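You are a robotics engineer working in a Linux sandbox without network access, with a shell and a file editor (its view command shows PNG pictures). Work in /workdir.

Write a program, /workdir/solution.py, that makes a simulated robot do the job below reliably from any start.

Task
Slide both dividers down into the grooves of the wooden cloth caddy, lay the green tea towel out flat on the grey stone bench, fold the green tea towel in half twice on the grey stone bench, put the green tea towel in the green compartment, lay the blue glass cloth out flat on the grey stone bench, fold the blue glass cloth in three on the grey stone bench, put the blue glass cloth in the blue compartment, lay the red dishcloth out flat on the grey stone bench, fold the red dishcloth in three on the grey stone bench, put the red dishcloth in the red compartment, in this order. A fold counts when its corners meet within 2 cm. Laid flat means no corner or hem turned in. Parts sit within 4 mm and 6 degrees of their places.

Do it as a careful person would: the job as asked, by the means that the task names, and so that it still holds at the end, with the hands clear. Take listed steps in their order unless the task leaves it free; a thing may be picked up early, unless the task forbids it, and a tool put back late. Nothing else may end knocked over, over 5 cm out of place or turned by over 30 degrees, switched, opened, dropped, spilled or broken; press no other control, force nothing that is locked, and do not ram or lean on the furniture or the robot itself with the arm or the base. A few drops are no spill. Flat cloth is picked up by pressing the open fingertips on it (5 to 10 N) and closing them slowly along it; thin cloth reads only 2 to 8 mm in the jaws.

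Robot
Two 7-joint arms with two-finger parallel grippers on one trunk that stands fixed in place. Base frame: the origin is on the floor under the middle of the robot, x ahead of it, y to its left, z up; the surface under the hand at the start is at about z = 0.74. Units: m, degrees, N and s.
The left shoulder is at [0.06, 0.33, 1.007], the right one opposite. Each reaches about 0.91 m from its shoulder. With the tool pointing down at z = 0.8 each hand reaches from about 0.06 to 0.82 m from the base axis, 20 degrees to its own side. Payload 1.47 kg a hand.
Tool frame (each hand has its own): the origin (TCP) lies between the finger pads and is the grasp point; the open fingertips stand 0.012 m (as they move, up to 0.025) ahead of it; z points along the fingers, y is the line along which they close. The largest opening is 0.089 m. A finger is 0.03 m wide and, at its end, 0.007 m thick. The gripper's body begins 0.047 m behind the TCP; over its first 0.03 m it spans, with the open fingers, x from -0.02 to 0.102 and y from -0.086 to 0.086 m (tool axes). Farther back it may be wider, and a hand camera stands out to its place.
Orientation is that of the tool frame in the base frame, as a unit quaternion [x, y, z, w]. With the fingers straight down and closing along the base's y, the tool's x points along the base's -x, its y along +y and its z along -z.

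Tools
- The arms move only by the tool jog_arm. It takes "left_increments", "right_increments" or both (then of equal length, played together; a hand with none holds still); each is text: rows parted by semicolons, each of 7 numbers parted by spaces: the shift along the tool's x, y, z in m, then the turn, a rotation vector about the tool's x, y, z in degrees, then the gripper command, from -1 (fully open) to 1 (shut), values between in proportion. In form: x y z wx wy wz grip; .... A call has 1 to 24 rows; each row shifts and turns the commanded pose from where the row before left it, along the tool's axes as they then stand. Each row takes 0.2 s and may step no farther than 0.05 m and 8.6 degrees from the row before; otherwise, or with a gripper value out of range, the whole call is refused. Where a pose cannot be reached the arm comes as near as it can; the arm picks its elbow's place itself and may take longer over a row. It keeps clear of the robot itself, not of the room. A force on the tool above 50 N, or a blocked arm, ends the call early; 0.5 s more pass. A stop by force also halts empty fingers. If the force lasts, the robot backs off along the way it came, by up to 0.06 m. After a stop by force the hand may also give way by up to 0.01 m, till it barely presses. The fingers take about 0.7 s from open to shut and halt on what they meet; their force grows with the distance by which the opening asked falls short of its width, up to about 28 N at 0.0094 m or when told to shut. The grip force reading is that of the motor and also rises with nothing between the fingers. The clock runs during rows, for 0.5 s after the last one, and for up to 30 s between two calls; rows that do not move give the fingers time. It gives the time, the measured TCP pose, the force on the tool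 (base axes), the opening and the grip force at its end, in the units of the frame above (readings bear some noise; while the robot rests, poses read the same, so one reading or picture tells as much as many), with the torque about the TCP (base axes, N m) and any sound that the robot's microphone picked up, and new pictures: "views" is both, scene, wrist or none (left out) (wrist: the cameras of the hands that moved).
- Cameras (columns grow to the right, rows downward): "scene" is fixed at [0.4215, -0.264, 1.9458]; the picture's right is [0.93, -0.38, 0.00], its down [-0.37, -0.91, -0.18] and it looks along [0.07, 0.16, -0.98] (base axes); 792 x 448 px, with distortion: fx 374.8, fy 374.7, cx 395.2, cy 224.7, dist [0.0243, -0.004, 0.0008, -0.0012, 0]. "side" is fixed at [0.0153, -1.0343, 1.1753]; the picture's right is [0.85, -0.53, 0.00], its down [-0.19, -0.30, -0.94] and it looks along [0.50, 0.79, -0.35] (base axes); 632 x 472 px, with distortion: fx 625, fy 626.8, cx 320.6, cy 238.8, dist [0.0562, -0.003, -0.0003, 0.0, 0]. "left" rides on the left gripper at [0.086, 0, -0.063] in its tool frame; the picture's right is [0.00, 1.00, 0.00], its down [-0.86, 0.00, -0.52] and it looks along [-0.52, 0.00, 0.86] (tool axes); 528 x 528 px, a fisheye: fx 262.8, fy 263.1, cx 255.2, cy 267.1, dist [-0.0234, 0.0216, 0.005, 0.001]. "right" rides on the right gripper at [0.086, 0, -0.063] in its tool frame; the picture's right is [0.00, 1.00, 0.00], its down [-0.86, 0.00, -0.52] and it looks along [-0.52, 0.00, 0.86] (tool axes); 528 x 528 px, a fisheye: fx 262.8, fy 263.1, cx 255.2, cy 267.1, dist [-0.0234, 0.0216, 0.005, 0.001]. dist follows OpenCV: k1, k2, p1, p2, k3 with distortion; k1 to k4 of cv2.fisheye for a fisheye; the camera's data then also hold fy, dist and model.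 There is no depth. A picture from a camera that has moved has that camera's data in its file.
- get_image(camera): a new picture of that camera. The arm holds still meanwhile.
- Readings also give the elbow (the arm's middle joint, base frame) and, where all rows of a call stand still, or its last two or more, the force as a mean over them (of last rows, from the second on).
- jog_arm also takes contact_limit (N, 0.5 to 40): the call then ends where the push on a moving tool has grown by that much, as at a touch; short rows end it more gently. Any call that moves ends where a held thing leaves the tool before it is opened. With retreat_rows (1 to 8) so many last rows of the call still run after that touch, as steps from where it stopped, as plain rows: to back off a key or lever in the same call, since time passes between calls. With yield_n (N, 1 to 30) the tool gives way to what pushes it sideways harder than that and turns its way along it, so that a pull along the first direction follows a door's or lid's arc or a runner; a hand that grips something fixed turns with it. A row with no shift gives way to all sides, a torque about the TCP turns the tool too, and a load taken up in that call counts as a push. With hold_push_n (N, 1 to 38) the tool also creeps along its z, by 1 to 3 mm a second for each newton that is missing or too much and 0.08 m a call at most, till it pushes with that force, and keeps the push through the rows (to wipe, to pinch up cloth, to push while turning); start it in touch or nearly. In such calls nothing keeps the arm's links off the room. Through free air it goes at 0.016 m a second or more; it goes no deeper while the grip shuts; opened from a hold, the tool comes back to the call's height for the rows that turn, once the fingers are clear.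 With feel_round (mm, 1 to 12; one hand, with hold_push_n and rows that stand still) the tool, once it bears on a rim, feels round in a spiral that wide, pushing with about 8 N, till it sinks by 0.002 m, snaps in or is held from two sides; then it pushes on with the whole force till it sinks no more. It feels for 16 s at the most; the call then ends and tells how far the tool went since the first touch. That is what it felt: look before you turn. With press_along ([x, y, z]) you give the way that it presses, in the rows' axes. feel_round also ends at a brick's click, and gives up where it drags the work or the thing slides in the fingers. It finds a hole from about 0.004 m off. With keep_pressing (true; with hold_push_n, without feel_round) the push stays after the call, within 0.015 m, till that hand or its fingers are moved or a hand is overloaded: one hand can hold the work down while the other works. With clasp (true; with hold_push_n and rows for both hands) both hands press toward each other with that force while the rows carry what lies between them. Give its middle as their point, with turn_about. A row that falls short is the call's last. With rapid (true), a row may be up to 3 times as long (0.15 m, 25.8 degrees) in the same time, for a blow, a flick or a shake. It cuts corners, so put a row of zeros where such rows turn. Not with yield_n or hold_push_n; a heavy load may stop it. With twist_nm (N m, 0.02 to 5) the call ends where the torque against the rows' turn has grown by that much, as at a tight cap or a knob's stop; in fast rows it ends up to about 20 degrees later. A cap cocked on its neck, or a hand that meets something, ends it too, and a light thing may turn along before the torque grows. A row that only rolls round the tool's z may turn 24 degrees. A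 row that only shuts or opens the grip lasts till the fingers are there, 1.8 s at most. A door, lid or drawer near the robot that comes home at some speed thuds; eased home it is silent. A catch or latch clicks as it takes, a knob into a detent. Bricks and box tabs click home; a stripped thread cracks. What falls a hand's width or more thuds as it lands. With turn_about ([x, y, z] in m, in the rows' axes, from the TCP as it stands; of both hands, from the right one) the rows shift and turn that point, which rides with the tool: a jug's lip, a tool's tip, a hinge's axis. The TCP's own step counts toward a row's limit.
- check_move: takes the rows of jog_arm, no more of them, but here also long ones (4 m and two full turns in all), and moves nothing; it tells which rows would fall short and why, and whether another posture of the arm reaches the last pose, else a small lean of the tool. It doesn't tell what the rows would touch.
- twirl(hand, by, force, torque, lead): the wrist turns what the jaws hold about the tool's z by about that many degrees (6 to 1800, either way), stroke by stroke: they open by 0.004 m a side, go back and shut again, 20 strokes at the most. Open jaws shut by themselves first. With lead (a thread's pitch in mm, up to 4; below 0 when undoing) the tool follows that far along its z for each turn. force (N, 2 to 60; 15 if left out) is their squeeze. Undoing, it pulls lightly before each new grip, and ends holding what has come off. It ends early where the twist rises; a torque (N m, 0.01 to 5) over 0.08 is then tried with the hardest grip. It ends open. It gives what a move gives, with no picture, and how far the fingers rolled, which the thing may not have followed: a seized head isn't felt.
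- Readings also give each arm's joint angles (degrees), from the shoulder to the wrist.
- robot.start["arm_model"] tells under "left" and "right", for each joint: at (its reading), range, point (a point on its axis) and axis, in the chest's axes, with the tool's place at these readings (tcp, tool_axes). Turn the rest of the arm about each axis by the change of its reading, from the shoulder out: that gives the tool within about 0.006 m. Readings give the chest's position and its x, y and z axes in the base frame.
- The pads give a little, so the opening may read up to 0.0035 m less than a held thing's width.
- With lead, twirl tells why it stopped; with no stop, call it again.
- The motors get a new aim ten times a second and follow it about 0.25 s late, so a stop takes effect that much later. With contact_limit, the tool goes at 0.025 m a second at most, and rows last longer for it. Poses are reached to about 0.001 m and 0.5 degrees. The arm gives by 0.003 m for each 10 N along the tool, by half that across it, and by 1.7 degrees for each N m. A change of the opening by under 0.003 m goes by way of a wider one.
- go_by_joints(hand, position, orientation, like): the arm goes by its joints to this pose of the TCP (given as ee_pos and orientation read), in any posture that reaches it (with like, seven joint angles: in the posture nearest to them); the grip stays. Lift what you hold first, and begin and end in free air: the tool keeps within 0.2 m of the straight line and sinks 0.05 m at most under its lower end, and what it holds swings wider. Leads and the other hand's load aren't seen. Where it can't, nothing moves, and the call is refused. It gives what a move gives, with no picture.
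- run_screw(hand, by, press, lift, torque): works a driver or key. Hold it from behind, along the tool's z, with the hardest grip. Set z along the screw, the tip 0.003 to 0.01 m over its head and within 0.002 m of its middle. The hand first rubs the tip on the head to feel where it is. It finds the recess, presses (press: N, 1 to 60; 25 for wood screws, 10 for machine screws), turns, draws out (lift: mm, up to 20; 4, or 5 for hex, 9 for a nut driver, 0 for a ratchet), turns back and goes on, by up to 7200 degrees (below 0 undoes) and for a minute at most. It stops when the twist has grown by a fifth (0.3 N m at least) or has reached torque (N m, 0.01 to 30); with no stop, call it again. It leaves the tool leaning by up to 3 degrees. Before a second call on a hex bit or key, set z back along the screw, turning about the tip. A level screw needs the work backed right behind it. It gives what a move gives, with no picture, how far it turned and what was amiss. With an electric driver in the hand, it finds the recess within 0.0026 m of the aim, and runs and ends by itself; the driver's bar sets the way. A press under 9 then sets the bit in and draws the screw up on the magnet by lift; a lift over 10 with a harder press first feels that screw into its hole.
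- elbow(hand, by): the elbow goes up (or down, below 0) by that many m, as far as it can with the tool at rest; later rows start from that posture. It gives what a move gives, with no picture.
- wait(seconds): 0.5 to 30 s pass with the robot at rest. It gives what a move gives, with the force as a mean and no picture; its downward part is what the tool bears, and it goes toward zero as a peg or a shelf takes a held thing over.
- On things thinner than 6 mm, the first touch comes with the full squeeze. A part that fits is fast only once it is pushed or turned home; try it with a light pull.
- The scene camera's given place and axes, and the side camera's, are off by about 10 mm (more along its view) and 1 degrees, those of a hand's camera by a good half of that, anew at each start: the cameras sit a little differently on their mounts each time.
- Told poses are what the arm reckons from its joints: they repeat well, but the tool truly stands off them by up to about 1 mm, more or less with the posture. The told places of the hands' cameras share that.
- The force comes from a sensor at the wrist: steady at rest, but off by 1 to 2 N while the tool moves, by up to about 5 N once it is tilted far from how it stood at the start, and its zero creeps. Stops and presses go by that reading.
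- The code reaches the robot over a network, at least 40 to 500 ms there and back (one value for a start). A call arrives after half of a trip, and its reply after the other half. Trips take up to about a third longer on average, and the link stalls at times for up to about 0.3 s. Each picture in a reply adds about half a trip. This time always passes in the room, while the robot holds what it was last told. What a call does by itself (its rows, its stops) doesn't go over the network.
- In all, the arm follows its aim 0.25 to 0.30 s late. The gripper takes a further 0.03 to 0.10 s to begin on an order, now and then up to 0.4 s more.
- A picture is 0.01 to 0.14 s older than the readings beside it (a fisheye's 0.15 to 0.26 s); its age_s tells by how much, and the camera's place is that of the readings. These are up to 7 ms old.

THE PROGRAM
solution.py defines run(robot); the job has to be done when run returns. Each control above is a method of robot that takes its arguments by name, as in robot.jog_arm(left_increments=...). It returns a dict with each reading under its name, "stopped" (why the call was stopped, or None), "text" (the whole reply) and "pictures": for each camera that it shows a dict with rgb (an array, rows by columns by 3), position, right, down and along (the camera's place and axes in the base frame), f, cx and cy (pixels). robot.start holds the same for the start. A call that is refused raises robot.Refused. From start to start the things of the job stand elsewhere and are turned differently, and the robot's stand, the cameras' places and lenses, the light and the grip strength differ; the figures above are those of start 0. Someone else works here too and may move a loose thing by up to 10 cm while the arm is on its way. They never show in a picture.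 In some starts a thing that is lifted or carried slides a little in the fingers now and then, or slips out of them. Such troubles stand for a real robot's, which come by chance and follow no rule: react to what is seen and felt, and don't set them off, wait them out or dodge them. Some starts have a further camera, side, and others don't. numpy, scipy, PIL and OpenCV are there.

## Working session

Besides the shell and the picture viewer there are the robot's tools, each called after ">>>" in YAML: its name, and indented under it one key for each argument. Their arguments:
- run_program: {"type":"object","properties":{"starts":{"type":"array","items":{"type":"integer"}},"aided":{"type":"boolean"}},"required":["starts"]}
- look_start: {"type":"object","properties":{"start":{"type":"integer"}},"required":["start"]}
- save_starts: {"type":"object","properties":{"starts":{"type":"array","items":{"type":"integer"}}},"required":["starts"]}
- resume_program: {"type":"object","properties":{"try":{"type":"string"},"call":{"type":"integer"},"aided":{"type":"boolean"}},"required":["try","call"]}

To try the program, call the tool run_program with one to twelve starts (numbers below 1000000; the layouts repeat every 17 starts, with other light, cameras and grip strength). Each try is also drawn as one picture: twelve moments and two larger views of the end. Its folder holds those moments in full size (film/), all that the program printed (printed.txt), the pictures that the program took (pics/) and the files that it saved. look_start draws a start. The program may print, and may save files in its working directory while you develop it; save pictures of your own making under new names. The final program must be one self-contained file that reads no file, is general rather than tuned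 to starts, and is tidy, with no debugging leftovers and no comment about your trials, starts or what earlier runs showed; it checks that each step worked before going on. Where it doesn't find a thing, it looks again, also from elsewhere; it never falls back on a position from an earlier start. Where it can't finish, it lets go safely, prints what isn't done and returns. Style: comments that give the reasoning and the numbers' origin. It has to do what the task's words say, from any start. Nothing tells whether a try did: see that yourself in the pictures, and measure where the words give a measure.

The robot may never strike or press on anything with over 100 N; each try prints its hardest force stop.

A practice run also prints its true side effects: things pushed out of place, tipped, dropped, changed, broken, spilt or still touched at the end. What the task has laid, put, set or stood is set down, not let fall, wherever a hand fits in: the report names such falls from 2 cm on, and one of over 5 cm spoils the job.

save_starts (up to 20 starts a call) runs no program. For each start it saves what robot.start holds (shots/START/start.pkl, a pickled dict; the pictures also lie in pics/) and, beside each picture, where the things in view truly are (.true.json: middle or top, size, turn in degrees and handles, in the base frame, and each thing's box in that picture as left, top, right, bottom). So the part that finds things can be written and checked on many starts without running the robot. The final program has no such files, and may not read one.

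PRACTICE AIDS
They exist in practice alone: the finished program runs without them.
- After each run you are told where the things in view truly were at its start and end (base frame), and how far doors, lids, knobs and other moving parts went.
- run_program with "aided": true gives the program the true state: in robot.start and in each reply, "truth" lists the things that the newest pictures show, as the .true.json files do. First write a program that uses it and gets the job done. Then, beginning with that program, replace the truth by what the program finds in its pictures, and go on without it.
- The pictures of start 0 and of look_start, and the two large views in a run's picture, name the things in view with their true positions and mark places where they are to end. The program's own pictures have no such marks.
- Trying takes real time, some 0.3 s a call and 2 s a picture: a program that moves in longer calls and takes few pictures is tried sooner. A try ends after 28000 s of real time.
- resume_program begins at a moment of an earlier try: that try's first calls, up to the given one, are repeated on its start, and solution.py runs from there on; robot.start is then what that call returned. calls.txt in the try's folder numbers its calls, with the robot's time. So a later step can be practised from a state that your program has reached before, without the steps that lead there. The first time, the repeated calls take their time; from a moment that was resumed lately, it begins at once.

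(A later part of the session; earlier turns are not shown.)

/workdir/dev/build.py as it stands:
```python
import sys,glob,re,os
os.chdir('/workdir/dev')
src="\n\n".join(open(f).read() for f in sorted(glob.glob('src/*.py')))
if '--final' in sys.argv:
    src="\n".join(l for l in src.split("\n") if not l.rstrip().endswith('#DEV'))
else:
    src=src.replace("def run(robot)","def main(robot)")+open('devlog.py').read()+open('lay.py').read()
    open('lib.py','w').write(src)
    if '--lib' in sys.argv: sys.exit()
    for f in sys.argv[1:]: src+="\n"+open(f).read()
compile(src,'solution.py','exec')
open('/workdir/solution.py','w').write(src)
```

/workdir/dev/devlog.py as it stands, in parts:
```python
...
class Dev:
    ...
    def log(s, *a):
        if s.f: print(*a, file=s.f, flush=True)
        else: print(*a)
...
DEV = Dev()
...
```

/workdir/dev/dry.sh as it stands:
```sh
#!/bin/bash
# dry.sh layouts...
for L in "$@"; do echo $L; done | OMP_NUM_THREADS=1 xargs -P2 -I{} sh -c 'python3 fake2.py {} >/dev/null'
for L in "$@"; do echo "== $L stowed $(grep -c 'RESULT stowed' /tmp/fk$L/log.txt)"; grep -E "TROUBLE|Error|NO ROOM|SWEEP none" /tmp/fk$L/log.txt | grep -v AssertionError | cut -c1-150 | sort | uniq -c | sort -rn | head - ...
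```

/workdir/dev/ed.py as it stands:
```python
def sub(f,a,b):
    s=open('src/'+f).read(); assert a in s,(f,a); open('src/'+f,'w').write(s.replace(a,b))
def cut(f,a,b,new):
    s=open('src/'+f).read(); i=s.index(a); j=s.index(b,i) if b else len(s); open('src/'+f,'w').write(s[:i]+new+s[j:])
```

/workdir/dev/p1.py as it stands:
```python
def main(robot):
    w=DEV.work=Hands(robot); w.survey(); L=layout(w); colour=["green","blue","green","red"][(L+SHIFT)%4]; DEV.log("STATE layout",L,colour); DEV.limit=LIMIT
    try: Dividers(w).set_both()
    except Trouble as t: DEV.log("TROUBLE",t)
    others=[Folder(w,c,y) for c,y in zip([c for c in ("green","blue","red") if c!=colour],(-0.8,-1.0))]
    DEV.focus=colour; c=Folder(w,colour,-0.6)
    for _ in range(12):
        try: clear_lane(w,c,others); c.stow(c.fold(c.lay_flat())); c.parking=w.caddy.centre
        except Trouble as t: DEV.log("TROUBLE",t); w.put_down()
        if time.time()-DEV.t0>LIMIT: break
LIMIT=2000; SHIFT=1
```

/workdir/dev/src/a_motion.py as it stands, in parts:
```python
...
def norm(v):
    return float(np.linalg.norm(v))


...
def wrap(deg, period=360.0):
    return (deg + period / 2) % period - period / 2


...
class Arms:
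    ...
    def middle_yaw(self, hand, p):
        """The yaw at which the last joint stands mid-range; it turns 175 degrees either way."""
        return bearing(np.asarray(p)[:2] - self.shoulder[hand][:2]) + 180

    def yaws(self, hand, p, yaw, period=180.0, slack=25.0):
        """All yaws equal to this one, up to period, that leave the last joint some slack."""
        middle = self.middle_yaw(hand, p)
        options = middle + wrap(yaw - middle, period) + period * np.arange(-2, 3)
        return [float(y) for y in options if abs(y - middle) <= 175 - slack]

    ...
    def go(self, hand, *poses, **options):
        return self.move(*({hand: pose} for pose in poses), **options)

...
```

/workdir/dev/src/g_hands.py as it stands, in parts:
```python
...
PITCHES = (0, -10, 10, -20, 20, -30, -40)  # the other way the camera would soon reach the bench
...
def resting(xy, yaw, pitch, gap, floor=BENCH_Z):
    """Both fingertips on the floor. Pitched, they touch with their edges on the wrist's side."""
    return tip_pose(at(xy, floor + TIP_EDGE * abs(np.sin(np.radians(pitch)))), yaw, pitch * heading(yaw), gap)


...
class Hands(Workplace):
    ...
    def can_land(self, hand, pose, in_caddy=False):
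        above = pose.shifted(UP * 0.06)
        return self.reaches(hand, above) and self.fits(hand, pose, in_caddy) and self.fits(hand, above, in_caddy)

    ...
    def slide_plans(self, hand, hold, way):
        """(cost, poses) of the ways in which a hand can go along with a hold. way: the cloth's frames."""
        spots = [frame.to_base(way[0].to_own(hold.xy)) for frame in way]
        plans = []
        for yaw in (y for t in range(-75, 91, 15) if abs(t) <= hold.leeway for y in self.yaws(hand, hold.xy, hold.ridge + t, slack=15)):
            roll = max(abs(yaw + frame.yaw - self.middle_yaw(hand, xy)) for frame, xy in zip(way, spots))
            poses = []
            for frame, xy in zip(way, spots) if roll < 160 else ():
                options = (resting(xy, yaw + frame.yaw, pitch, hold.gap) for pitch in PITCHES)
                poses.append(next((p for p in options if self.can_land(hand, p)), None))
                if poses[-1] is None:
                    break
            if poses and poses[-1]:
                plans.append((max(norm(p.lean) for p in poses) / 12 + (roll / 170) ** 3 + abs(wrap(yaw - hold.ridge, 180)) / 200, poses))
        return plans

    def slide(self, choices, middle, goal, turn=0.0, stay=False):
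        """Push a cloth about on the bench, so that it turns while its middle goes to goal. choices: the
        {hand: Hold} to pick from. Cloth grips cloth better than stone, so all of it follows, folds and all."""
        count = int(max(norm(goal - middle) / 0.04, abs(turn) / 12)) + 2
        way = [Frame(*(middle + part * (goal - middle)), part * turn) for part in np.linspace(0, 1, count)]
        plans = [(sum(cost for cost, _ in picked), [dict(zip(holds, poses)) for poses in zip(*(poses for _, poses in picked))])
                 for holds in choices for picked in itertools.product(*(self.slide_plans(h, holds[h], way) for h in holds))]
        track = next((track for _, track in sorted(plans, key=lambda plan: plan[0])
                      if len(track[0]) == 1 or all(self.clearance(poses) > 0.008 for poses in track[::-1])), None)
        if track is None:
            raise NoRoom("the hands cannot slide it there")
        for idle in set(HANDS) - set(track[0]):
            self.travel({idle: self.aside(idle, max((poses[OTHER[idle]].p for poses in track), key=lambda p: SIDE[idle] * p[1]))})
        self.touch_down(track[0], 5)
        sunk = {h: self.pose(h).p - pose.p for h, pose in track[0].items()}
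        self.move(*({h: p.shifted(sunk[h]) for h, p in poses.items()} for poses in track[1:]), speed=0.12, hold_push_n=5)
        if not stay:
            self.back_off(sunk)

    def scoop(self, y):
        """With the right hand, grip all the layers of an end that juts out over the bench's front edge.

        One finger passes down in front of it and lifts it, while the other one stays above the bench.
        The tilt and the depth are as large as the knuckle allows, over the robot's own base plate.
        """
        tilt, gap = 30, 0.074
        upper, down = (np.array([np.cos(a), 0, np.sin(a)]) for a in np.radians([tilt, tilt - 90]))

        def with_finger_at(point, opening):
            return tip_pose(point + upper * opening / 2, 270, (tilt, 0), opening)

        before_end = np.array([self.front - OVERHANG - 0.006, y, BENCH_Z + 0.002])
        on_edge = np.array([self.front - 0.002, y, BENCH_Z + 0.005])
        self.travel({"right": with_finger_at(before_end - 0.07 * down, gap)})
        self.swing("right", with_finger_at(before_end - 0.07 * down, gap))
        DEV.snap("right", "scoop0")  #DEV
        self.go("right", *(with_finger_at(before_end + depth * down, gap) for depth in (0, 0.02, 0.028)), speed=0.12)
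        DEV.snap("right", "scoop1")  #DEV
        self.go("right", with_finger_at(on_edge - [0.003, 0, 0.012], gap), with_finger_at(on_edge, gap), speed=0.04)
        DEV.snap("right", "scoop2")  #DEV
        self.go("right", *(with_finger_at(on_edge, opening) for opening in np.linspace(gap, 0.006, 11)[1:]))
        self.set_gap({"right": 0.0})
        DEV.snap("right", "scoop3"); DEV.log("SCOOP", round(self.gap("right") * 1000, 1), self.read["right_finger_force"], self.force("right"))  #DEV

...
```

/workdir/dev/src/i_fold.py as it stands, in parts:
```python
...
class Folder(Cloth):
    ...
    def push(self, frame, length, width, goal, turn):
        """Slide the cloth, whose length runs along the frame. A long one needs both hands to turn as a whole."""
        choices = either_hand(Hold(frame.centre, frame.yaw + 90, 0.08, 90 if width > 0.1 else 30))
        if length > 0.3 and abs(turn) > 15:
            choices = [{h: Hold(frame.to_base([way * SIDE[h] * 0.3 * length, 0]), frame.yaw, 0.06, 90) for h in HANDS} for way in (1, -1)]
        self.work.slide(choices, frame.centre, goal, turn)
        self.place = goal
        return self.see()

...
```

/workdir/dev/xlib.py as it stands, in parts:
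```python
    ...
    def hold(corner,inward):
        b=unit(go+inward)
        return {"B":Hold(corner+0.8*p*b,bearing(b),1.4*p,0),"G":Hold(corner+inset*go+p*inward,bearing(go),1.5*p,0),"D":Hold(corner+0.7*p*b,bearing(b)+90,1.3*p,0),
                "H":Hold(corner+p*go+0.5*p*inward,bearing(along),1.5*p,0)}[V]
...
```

```bash
cd /workdir/dev; python3 - <<'E'
from ed import sub,cut
sub('g_hands.py','''        self.go("right", with_finger_at(on_edge - [0.003, 0, 0.012], gap), with_finger_at(on_edge, gap), speed=0.04)''','''        self.go("right", with_finger_at(on_edge - [0.004, 0, 0.014], 0.06), with_finger_at(on_edge, 0.044), speed=0.03)''')
sub('g_hands.py','np.linspace(gap, 0.006, 11)[1:]','np.linspace(0.039, 0.006, 8)')
sub('g_hands.py','''        if track is None:
''','''        if track is None:
            DEV.log("NO SLIDE", middle, goal, turn, [{h[0]: (x[h].xy, len(self.slide_plans(h, x[h], way))) for h in x} for x in choices])  #DEV
''')
E
python3 build.py p1.py; ./dry.sh 11 2; grep "NO SLIDE" /tmp/fk11/log.txt; grep -B12 "NO ROOM" /tmp/fk2/log.txt | grep -E "^      [lr]" | head -4 | cut -c1-170;  grep -B30 "NO ROOM" /tmp/fk2/log.txt | grep -E "^      l" | head -1 | cut -c1-170
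```

```text
== 11 stowed 0
      3 TROUBLE the hands cannot slide it there
== 2 stowed 4
NO SLIDE [0.5202 0.1029] [0.545 0.04 ] 88.0634890794754 [{'l': (array([ 0.5241, -0.0122]), 16), 'r': (array([0.5163, 0.218 ]), 14)}, {'l': (array([0.5163, 0.218 ]), 14), 'r': (array([ 0.5241, -0.0122]), 15)}]
NO SLIDE [0.5203 0.103 ] [0.545 0.04 ] 87.61403369903564 [{'l': (array([ 0.5251, -0.0121]), 16), 'r': (array([0.5155, 0.2181]), 14)}, {'l': (array([0.5155, 0.2181]), 14), 'r': (array([ 0.5251, -0.0121]), 15)}]
NO SLIDE [0.5201 0.1031] [0.545 0.04 ] -88.05889129638672 [{'l': (array([0.524 , 0.2183]), 16), 'r': (array([ 0.5162, -0.012 ]), 15)}, {'l': (array([ 0.5162, -0.012 ]), 16), 'r': (array([0.524 , 0.2183]), 6)}]
```

```bash
cd /workdir/dev; python3 - <<'E'
from ed import sub,cut
cut('g_hands.py','''        plans = []
        for yaw in (y for t in range(-75''','''    def slide(self''','''        yaws = [y for t in range(-60, 91, 30) if abs(t) <= hold.leeway for y in self.yaws(hand, hold.xy, hold.ridge + t, slack=15)]
        plans = []
        for yaw, wanted in itertools.product(yaws, (0, -20, 20)):
            roll = max(abs(yaw + frame.yaw - self.middle_yaw(hand, xy)) for frame, xy in zip(way, spots))
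            poses = []
            for frame, xy in zip(way, spots) if roll < 160 else ():
                options = (resting(xy, yaw + frame.yaw, pitch, hold.gap) for pitch in sorted(PITCHES, key=lambda p: abs(p - wanted)))
                poses.append(next((p for p in options if self.can_land(hand, p)), None))
                if poses[-1] is None:
                    break
            if poses and poses[-1]:
                plans.append((max(norm(p.lean) for p in poses) / 12 + (roll / 170) ** 3 + abs(wrap(yaw - hold.ridge, 180)) / 200, poses))
        return plans

''')
sub('i_fold.py','0.3 * length, 0]','0.35 * length, 0]')
E
python3 build.py p1.py; ./dry.sh 0 1 2 3 4 5 6 7 8 9 10 11 12 13 14 15 16
```

```text
== 0 stowed 2
== 1 stowed 2
== 2 stowed 4
== 3 stowed 2
== 4 stowed 2
== 5 stowed 3
== 6 stowed 3
== 7 stowed 3
== 8 stowed 3
== 9 stowed 2
== 10 stowed 4
== 11 stowed 2
== 12 stowed 2
== 13 stowed 2
      1 SWEEP none [0.8077 0.1336] [0.8212 0.0434]
      1 SWEEP none [0.7384 0.0714] [0.829  0.0849]
== 14 stowed 3
== 15 stowed 2
== 16 stowed 3
```

```bash
cd /workdir/dev; ls; wc -l src/*
```

```text
b58.py
b60.py
base0.py
build.py
crop.py
devlog.py
dry.sh
e1.py
e2.py
e3.py
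e4.py
e5.py
e6.py
e7.py
e8.py
ed.py
fake.py
fake2.py
flatset.py
gath.py
kin0.py
lay.py
lg.py
lib.py
mk.py
mont.py
mont2.py
p1.py
pat.py
pitch.py
show.sh
src
src_old1
src_old2
st.sh
stops.sh
t.py
tipdata.py
tools.py
two.py
x1.py
x2.py
x3.py
x4.py
x5.py
x6.py
x7.py
x8.py
x9.py
xlib.py
  327 src/a_motion.py
   90 src/b_vision.py
  226 src/c_caddy.py
  158 src/d_outline.py
  130 src/e_work.py
  118 src/f_dividers.py
  276 src/g_hands.py
  291 src/h_cloth.py
  165 src/i_fold.py
   14 src/j_job.py
 1795 total
```

```bash
cd /workdir/dev; cat src/a_motion.py
```

```text
import itertools
import re
import time

import cv2
import numpy as np
from scipy import ndimage
from scipy.optimize import least_squares
from scipy.spatial.transform import Rotation

HANDS = ("left", "right")
OTHER = {"left": "right", "right": "left"}
SIDE = {"left": 1.0, "right": -1.0}
FULL_GAP = 0.089
EMPTY_GAP = 0.0008  # cloth reads 2 mm or more in the jaws
UPPER_ARM, FOREARM = 0.298, 0.351
BENCH_Z = 0.74
CORNERS = np.array([[-1, -1], [1, -1], [1, 1], [-1, 1]])
UP = np.array([0.0, 0.0, 1.0])


class Trouble(Exception):
    """A step went wrong in a way that calls for a new look and a new attempt."""


class NoRoom(Trouble):
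    """A move was not begun, because an arm would have hit something."""


# ---------------------------------------------------------------- geometry

def norm(v):
    return float(np.linalg.norm(v))


def unit(v):
    return np.asarray(v, float) / max(norm(v), 1e-9)


def heading(deg):
    return np.array([np.cos(np.radians(deg)), np.sin(np.radians(deg))])


def bearing(v):
    return float(np.degrees(np.arctan2(v[1], v[0])))


def across(v):
    return np.array([-v[1], v[0]])


def wrap(deg, period=360.0):
    return (deg + period / 2) % period - period / 2


def at(xy, z):
    """Plan positions (one or many) lifted to the height z."""
    xy = np.asarray(xy, float)[..., :2]
    return np.concatenate([xy, np.broadcast_to(z, xy.shape[:-1])[..., None]], axis=-1)


def turned(rotvec_deg):
    return cv2.Rodrigues(np.radians(np.asarray(rotvec_deg, float)))[0]


def tool_axes(yaw, lean=(0.0, 0.0)):
    """Fingers down, turned by yaw, then swung |lean| degrees toward the plan direction lean.

    The camera then looks toward heading(yaw) and the jaws close across that direction.
    """
    return turned([lean[1], -lean[0], 0]) @ turned([0, 0, yaw]) @ np.diag([-1.0, 1.0, -1.0])


def tip_length(gap):
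    """Fingertips ahead of the TCP: an arc from 25 mm (shut) to 12 mm (open), per the data sheet."""
    return 0.025 - 0.013 * (gap / FULL_GAP) ** 2.6


class Pose:
    """Where a hand is or shall go. yaw is not wrapped, so that it also tells the way round."""

    def __init__(self, p, yaw, lean=(0.0, 0.0), gap=0.0):
        self.p, self.yaw = np.array(p, float), float(yaw)
        self.lean, self.gap = np.array(lean, float), float(gap)

    def but(self, **changes):
        return Pose(**{**vars(self), **changes})

    def shifted(self, by):
        return self.but(p=self.p + by)

    def opened(self, gap):
        return tip_pose(self.tip, self.yaw, self.lean, gap)

    def toward(self, goal, part):
        return Pose(**{k: v + (vars(goal)[k] - v) * part for k, v in vars(self).items()})

    @property
    def axes(self):
        return tool_axes(self.yaw, self.lean)

    @property
    def tip(self):
        return self.p + self.axes[:, 2] * tip_length(self.gap)


def tip_pose(tip, yaw, lean=(0.0, 0.0), gap=0.0):
    """The pose that brings the point between the fingertips to tip."""
    return Pose(np.asarray(tip) - tool_axes(yaw, lean)[:, 2] * tip_length(gap), yaw, lean, gap)


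# ---------------------------------------------------------------- arms

class Arms:
    """Turns poses in the base frame into rows of jog_arm, and keeps the newest readings."""

    def __init__(self, robot):
        self.robot, self.read = robot, robot.start
        chest = np.array(self.read["chest position"])
        model = robot.start["arm_model"]
        self.shoulder = {h: chest + model[h]["point"][0] for h in HANDS}
        # The arms are mirror images: their first and last joints count in opposite senses.
        self.sense = {h: model[h]["axis"][0][2] for h in HANDS}
        self.asked_gap = {h: FULL_GAP for h in HANDS}

    def gap(self, hand):
        return self.read[hand + "_finger_gap"]

    def holds(self, hand):
        return self.asked_gap[hand] == 0 and self.gap(hand) > EMPTY_GAP

    def force(self, hand):
        return np.array(self.read[hand + "_contact_force"])

    def axes(self, hand):
        return Rotation.from_quat(self.read[hand + "_orientation"]).as_matrix()

    def pose(self, hand):
        p, axes = np.array(self.read[hand + "_ee_pos"]), self.axes(hand)
        lean = unit(axes[:2, 2]) * np.degrees(np.arctan2(norm(axes[:2, 2]), -axes[2, 2]))
        yaw = bearing(-(turned([lean[1], -lean[0], 0]).T @ axes)[:, 0])
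        by_wrist = self.middle_yaw(hand, p) - self.sense[hand] * self.read[hand + "_joint angles"][6]
        return Pose(p, by_wrist + wrap(yaw - by_wrist), lean, self.asked_gap[hand])

    def middle_yaw(self, hand, p):
        """The yaw at which the last joint stands mid-range; it turns 175 degrees either way."""
        return bearing(np.asarray(p)[:2] - self.shoulder[hand][:2]) + 180

    def yaws(self, hand, p, yaw, period=180.0, slack=25.0):
        """All yaws equal to this one, up to period, that leave the last joint some slack."""
        middle = self.middle_yaw(hand, p)
        options = middle + wrap(yaw - middle, period) + period * np.arange(-2, 3)
        return [float(y) for y in options if abs(y - middle) <= 175 - slack]

    def wrist(self, hand, pose):
        """By arm_model it lies 0.247 m behind the TCP and 0.076 m off the tool's axis, on the near side."""
        along = pose.axes[:, 2]
        behind = pose.p - 0.247 * along
        radial = unit(behind[:2] - self.shoulder[hand][:2])
        return behind - 0.076 * unit(np.cross(along, [-radial[1], radial[0], 0]))

    def stretch(self, hand, pose):
        """Distance from shoulder to wrist: 0.644 m when the arm is straight."""
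        return norm(self.wrist(hand, pose) - self.shoulder[hand])

    def body(self, hand, pose):
        """Centres and radii of spheres that cover the hand and, with the elbow upright, the forearm."""
        finger, link = pose.gap / 2 + 0.005, 0.03 + 0.4 * pose.gap
        parts = np.array([[0, finger, 0, 0.017], [0, -finger, 0, 0.017], [0, link, -0.05, 0.022],
                          [0, -link, -0.05, 0.022], [0.086, 0, -0.066, 0.024], [-0.045, 0, -0.07, 0.022],
                          [0, 0.02, -0.1, 0.043], [0, -0.02, -0.1, 0.043], [0, 0, -0.16, 0.05], [0, 0, -0.235, 0.058]])
        wrist = self.wrist(hand, pose)
        out = wrist - self.shoulder[hand]
        part = (UPPER_ARM ** 2 - FOREARM ** 2 + out @ out) / (2 * out @ out)
        rise = np.sqrt(max(UPPER_ARM ** 2 - part ** 2 * out @ out, 0))
        elbow = self.shoulder[hand] + part * out + rise * unit(UP - out * out[2] / (out @ out))
        return (np.vstack([pose.p + parts[:, :3] @ pose.axes.T, np.linspace(wrist, elbow, 5)]),
                np.r_[parts[:, 3], np.linspace(0.06, 0.08, 5)])

    def margins(self, poses):
        """The distances that the arms keep from each other and from the room, with these poses."""
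        bodies = {h: self.body(h, poses.get(h) or self.pose(h)) for h in HANDS}
        (left, left_radii), (right, right_radii) = bodies.values()
        apart = np.linalg.norm(left[:, None] - right, axis=-1) - left_radii[:, None] - right_radii
        # The fingers, first in a body, are there to touch things.
        room = [self.room_around(bodies[h][0][2:]) - bodies[h][1][2:] for h in poses]
        return np.concatenate([apart.min(axis=0), *room, [self.elbow_room(h, bodies[h][0]) for h in poses]])

    def elbow_room(self, hand, body):
        """The elbow has its housing on one side, out to 0.115 m, and it wanders. Once the upper arm
        tips back past the vertical, the elbow gives way sideways rather than backward."""
        wrist, elbow, shoulder = body[-5], body[-1], self.shoulder[hand]
        back = max((elbow - shoulder)[:2] @ heading(self.middle_yaw(hand, wrist)), 0)
        sideways = shoulder + [0, SIDE[hand] * 1.2 * back, UPPER_ARM]
        return float((self.room_around(np.array([elbow, sideways])) - [0.152, 0.12]).min())

    def clearance(self, poses):
        return float(self.margins(poses).min())

    def room_around(self, points):
        """How far each point is from what stands in the room."""
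        raise NotImplementedError

    def mind_elbow(self):
        """Straight moves let the left elbow wander toward the wall, by some 6 mm a row. Near the
        wall it is raised upright again. Tells how many rows may pass before the next such check."""
        def spare():
            return self.room_around(np.array([self.read["left_elbow"]]))[0] - 0.135

        if spare() < 0.035 and self.read["left_elbow"][1] - self.body("left", self.pose("left"))[0][-1, 1] > 0.015:
            before = spare()  #DEV
            self.read = self.robot.elbow(hand="left", by=0.08)
            DEV.log("ELBOW", round(before, 3), round(spare(), 3))  #DEV
        return int(np.clip(spare() / 0.005, 6, 24))

    def check_way(self, track):
        """The robot's own guard knows neither the room nor the cameras on the hands."""
        least = min(0.0, self.clearance(track[0]) - 0.003)
        if any(self.clearance(poses) < least for poses in track[1:]):
            DEV.log("NO ROOM", np.argmin([self.clearance(p) for p in track]), len(track), round(min(self.clearance(p) for p in track), 3), {h[0]: (p.p, round(p.yaw), p.lean.round()) for h, p in track[-1].items()})  #DEV
            raise NoRoom("there is no room for that move")

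    def reaches(self, hand, pose):
        return 0.16 < self.stretch(hand, pose) < 0.632

    def within_reach(self, hand, pose):
        """The pose, leaning outward about the fingertips no more than the arm needs."""
        outward = heading(self.middle_yaw(hand, pose.p) - 180)
        for degrees in range(0, 56, 2):
            option = tip_pose(pose.tip, pose.yaw, pose.lean + outward * degrees, pose.gap)
            if self.stretch(hand, option) < 0.625:
                break
        return option

    def play(self, rows, **options):
        """rows: for each hand a list of (shift, turn, opening) in tool axes."""
        text = {h + "_increments": "; ".join(
            " ".join(f"{v:.5f}" for v in (*shift, *turn, np.clip(1 - 2 * gap / FULL_GAP, -1, 1)))
            for shift, turn, gap in rows[h]) for h in rows}
        self.read = self.robot.jog_arm(**text, **options)
        for hand in rows:
            self.asked_gap[hand] = rows[hand][-1][2]
        return self.read["stopped"]

    def track(self, waypoints, speed):
        """Poses row by row, on straight lines from where the hands are through waypoints ({hand: Pose})."""
        hands = [h for h in HANDS if any(h in w for w in waypoints)]
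        track = [{h: self.pose(h) for h in hands}]
        for waypoint in waypoints:
            start = track[-1]
            goal = {**start, **waypoint}
            # A row lasts 0.2 s and may hold 0.05 m and 8.6 degrees.
            count = max(max(norm(goal[h].p - start[h].p) / (0.2 * speed),
                            norm([goal[h].yaw - start[h].yaw, *(goal[h].lean - start[h].lean)]) / 8.0)
                        for h in hands)
            count = max(1, int(np.ceil(count)))
            track += [{h: start[h].toward(goal[h], (i + 1) / count) for h in hands} for i in range(count)]
        return track

    def eased(self, track):
        """The track with the same fingertips, but the wrists swung as far as reach and room demand."""
        def posed(change):
            return {h: tip_pose(p.tip, p.yaw + c[0], p.lean + c[1:], p.gap)
                    for (h, p), c in zip(wanted.items(), change.reshape(-1, 3))}

        def faults(change):
            poses = posed(change)
            limits = [(self.stretch(h, p) - 0.618, 0.22 - self.stretch(h, p),
                       (abs(p.yaw - self.middle_yaw(h, p.p)) - 158) / 1000) for h, p in poses.items()]
            excess = np.maximum(np.r_[np.ravel(limits), 0.012 - self.margins(poses)], 0)
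            return np.r_[excess / 0.003, change / 30, (change - before) / 40]

        out, before = track[:1], np.zeros(3 * len(track[0]))
        for wanted in track[1:]:
            if norm(faults(before)) > 0.01:
                before = least_squares(faults, before, method="lm", ftol=1e-3, max_nfev=60).x
            out.append(posed(before))
        return out

    def carry(self, *waypoints, speed=0.24, **options):
        """Like move, where only the fingertips' way matters."""
        return self.move(*self.eased(self.track(waypoints, 0.9 * speed))[1:], speed=speed, **options)

    def move(self, *waypoints, speed=0.24, **options):
        """Go through waypoints in straight lines. Tells whether a touch ended it."""
        track = self.track(waypoints, speed)
        hands = list(track[0])
        self.check_way(track)
        while len(track) > 1:
            count = self.mind_elbow() if "left" in hands and not options else 24
            rows = {h: [(a[h].axes.T @ (b[h].p - a[h].p),
                         Rotation.from_matrix(a[h].axes.T @ b[h].axes).as_rotvec(degrees=True), b[h].gap)
                        for a, b in zip(track, track[1:count + 1])] for h in hands}
            loaded = [h for h in HANDS if self.holds(h)]
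            stopped = self.play(rows, **options)
            if not stopped:
                track = track[count:]
            elif "left the tool" in stopped and all(self.gap(h) > EMPTY_GAP for h in loaded):
                # Fingers that merely rested on something set this stop off too, as they rise.
                track = self.track(track[int(re.search(r"row (\d+)", stopped + "row 1")[1]):], speed)
            elif "contact_limit" in options:
                return True
            else:
                raise Trouble(stopped)
        return False

    def go(self, hand, *poses, **options):
        return self.move(*({hand: pose} for pose in poses), **options)

    def set_gap(self, gaps):
        self.play({h: [(np.zeros(3), np.zeros(3), gap)] for h, gap in gaps.items()})

    def swing(self, hand, pose):
        """Go there through free air and arrive with the elbow upright, where it clears the walls.
        Straight moves let the elbow wander, so every cycle of work holds one of these."""
        self.check_way([{hand: self.pose(hand).toward(pose, part)} for part in np.linspace(0, 1, 10)])
        middle, sense = self.middle_yaw(hand, pose.p), self.sense[hand]
        upright = [sense * (middle - 180), 10.0, 0.0, 100.0, 0.0, 80.0, sense * (middle - pose.yaw)]
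        try:
            self.read = self.robot.go_by_joints(hand=hand, position=pose.p.tolist(), like=upright,
                                                orientation=Rotation.from_matrix(pose.axes).as_quat().tolist())
        except self.robot.Refused as e:  #DEV
            DEV.log("SWING REFUSED", e); self.go(hand, pose.but(gap=self.asked_gap[hand]))  #DEV
        except self.robot.Refused:
            self.go(hand, pose.but(gap=self.asked_gap[hand]))
        if self.read["stopped"]:
            raise Trouble(self.read["stopped"])
```

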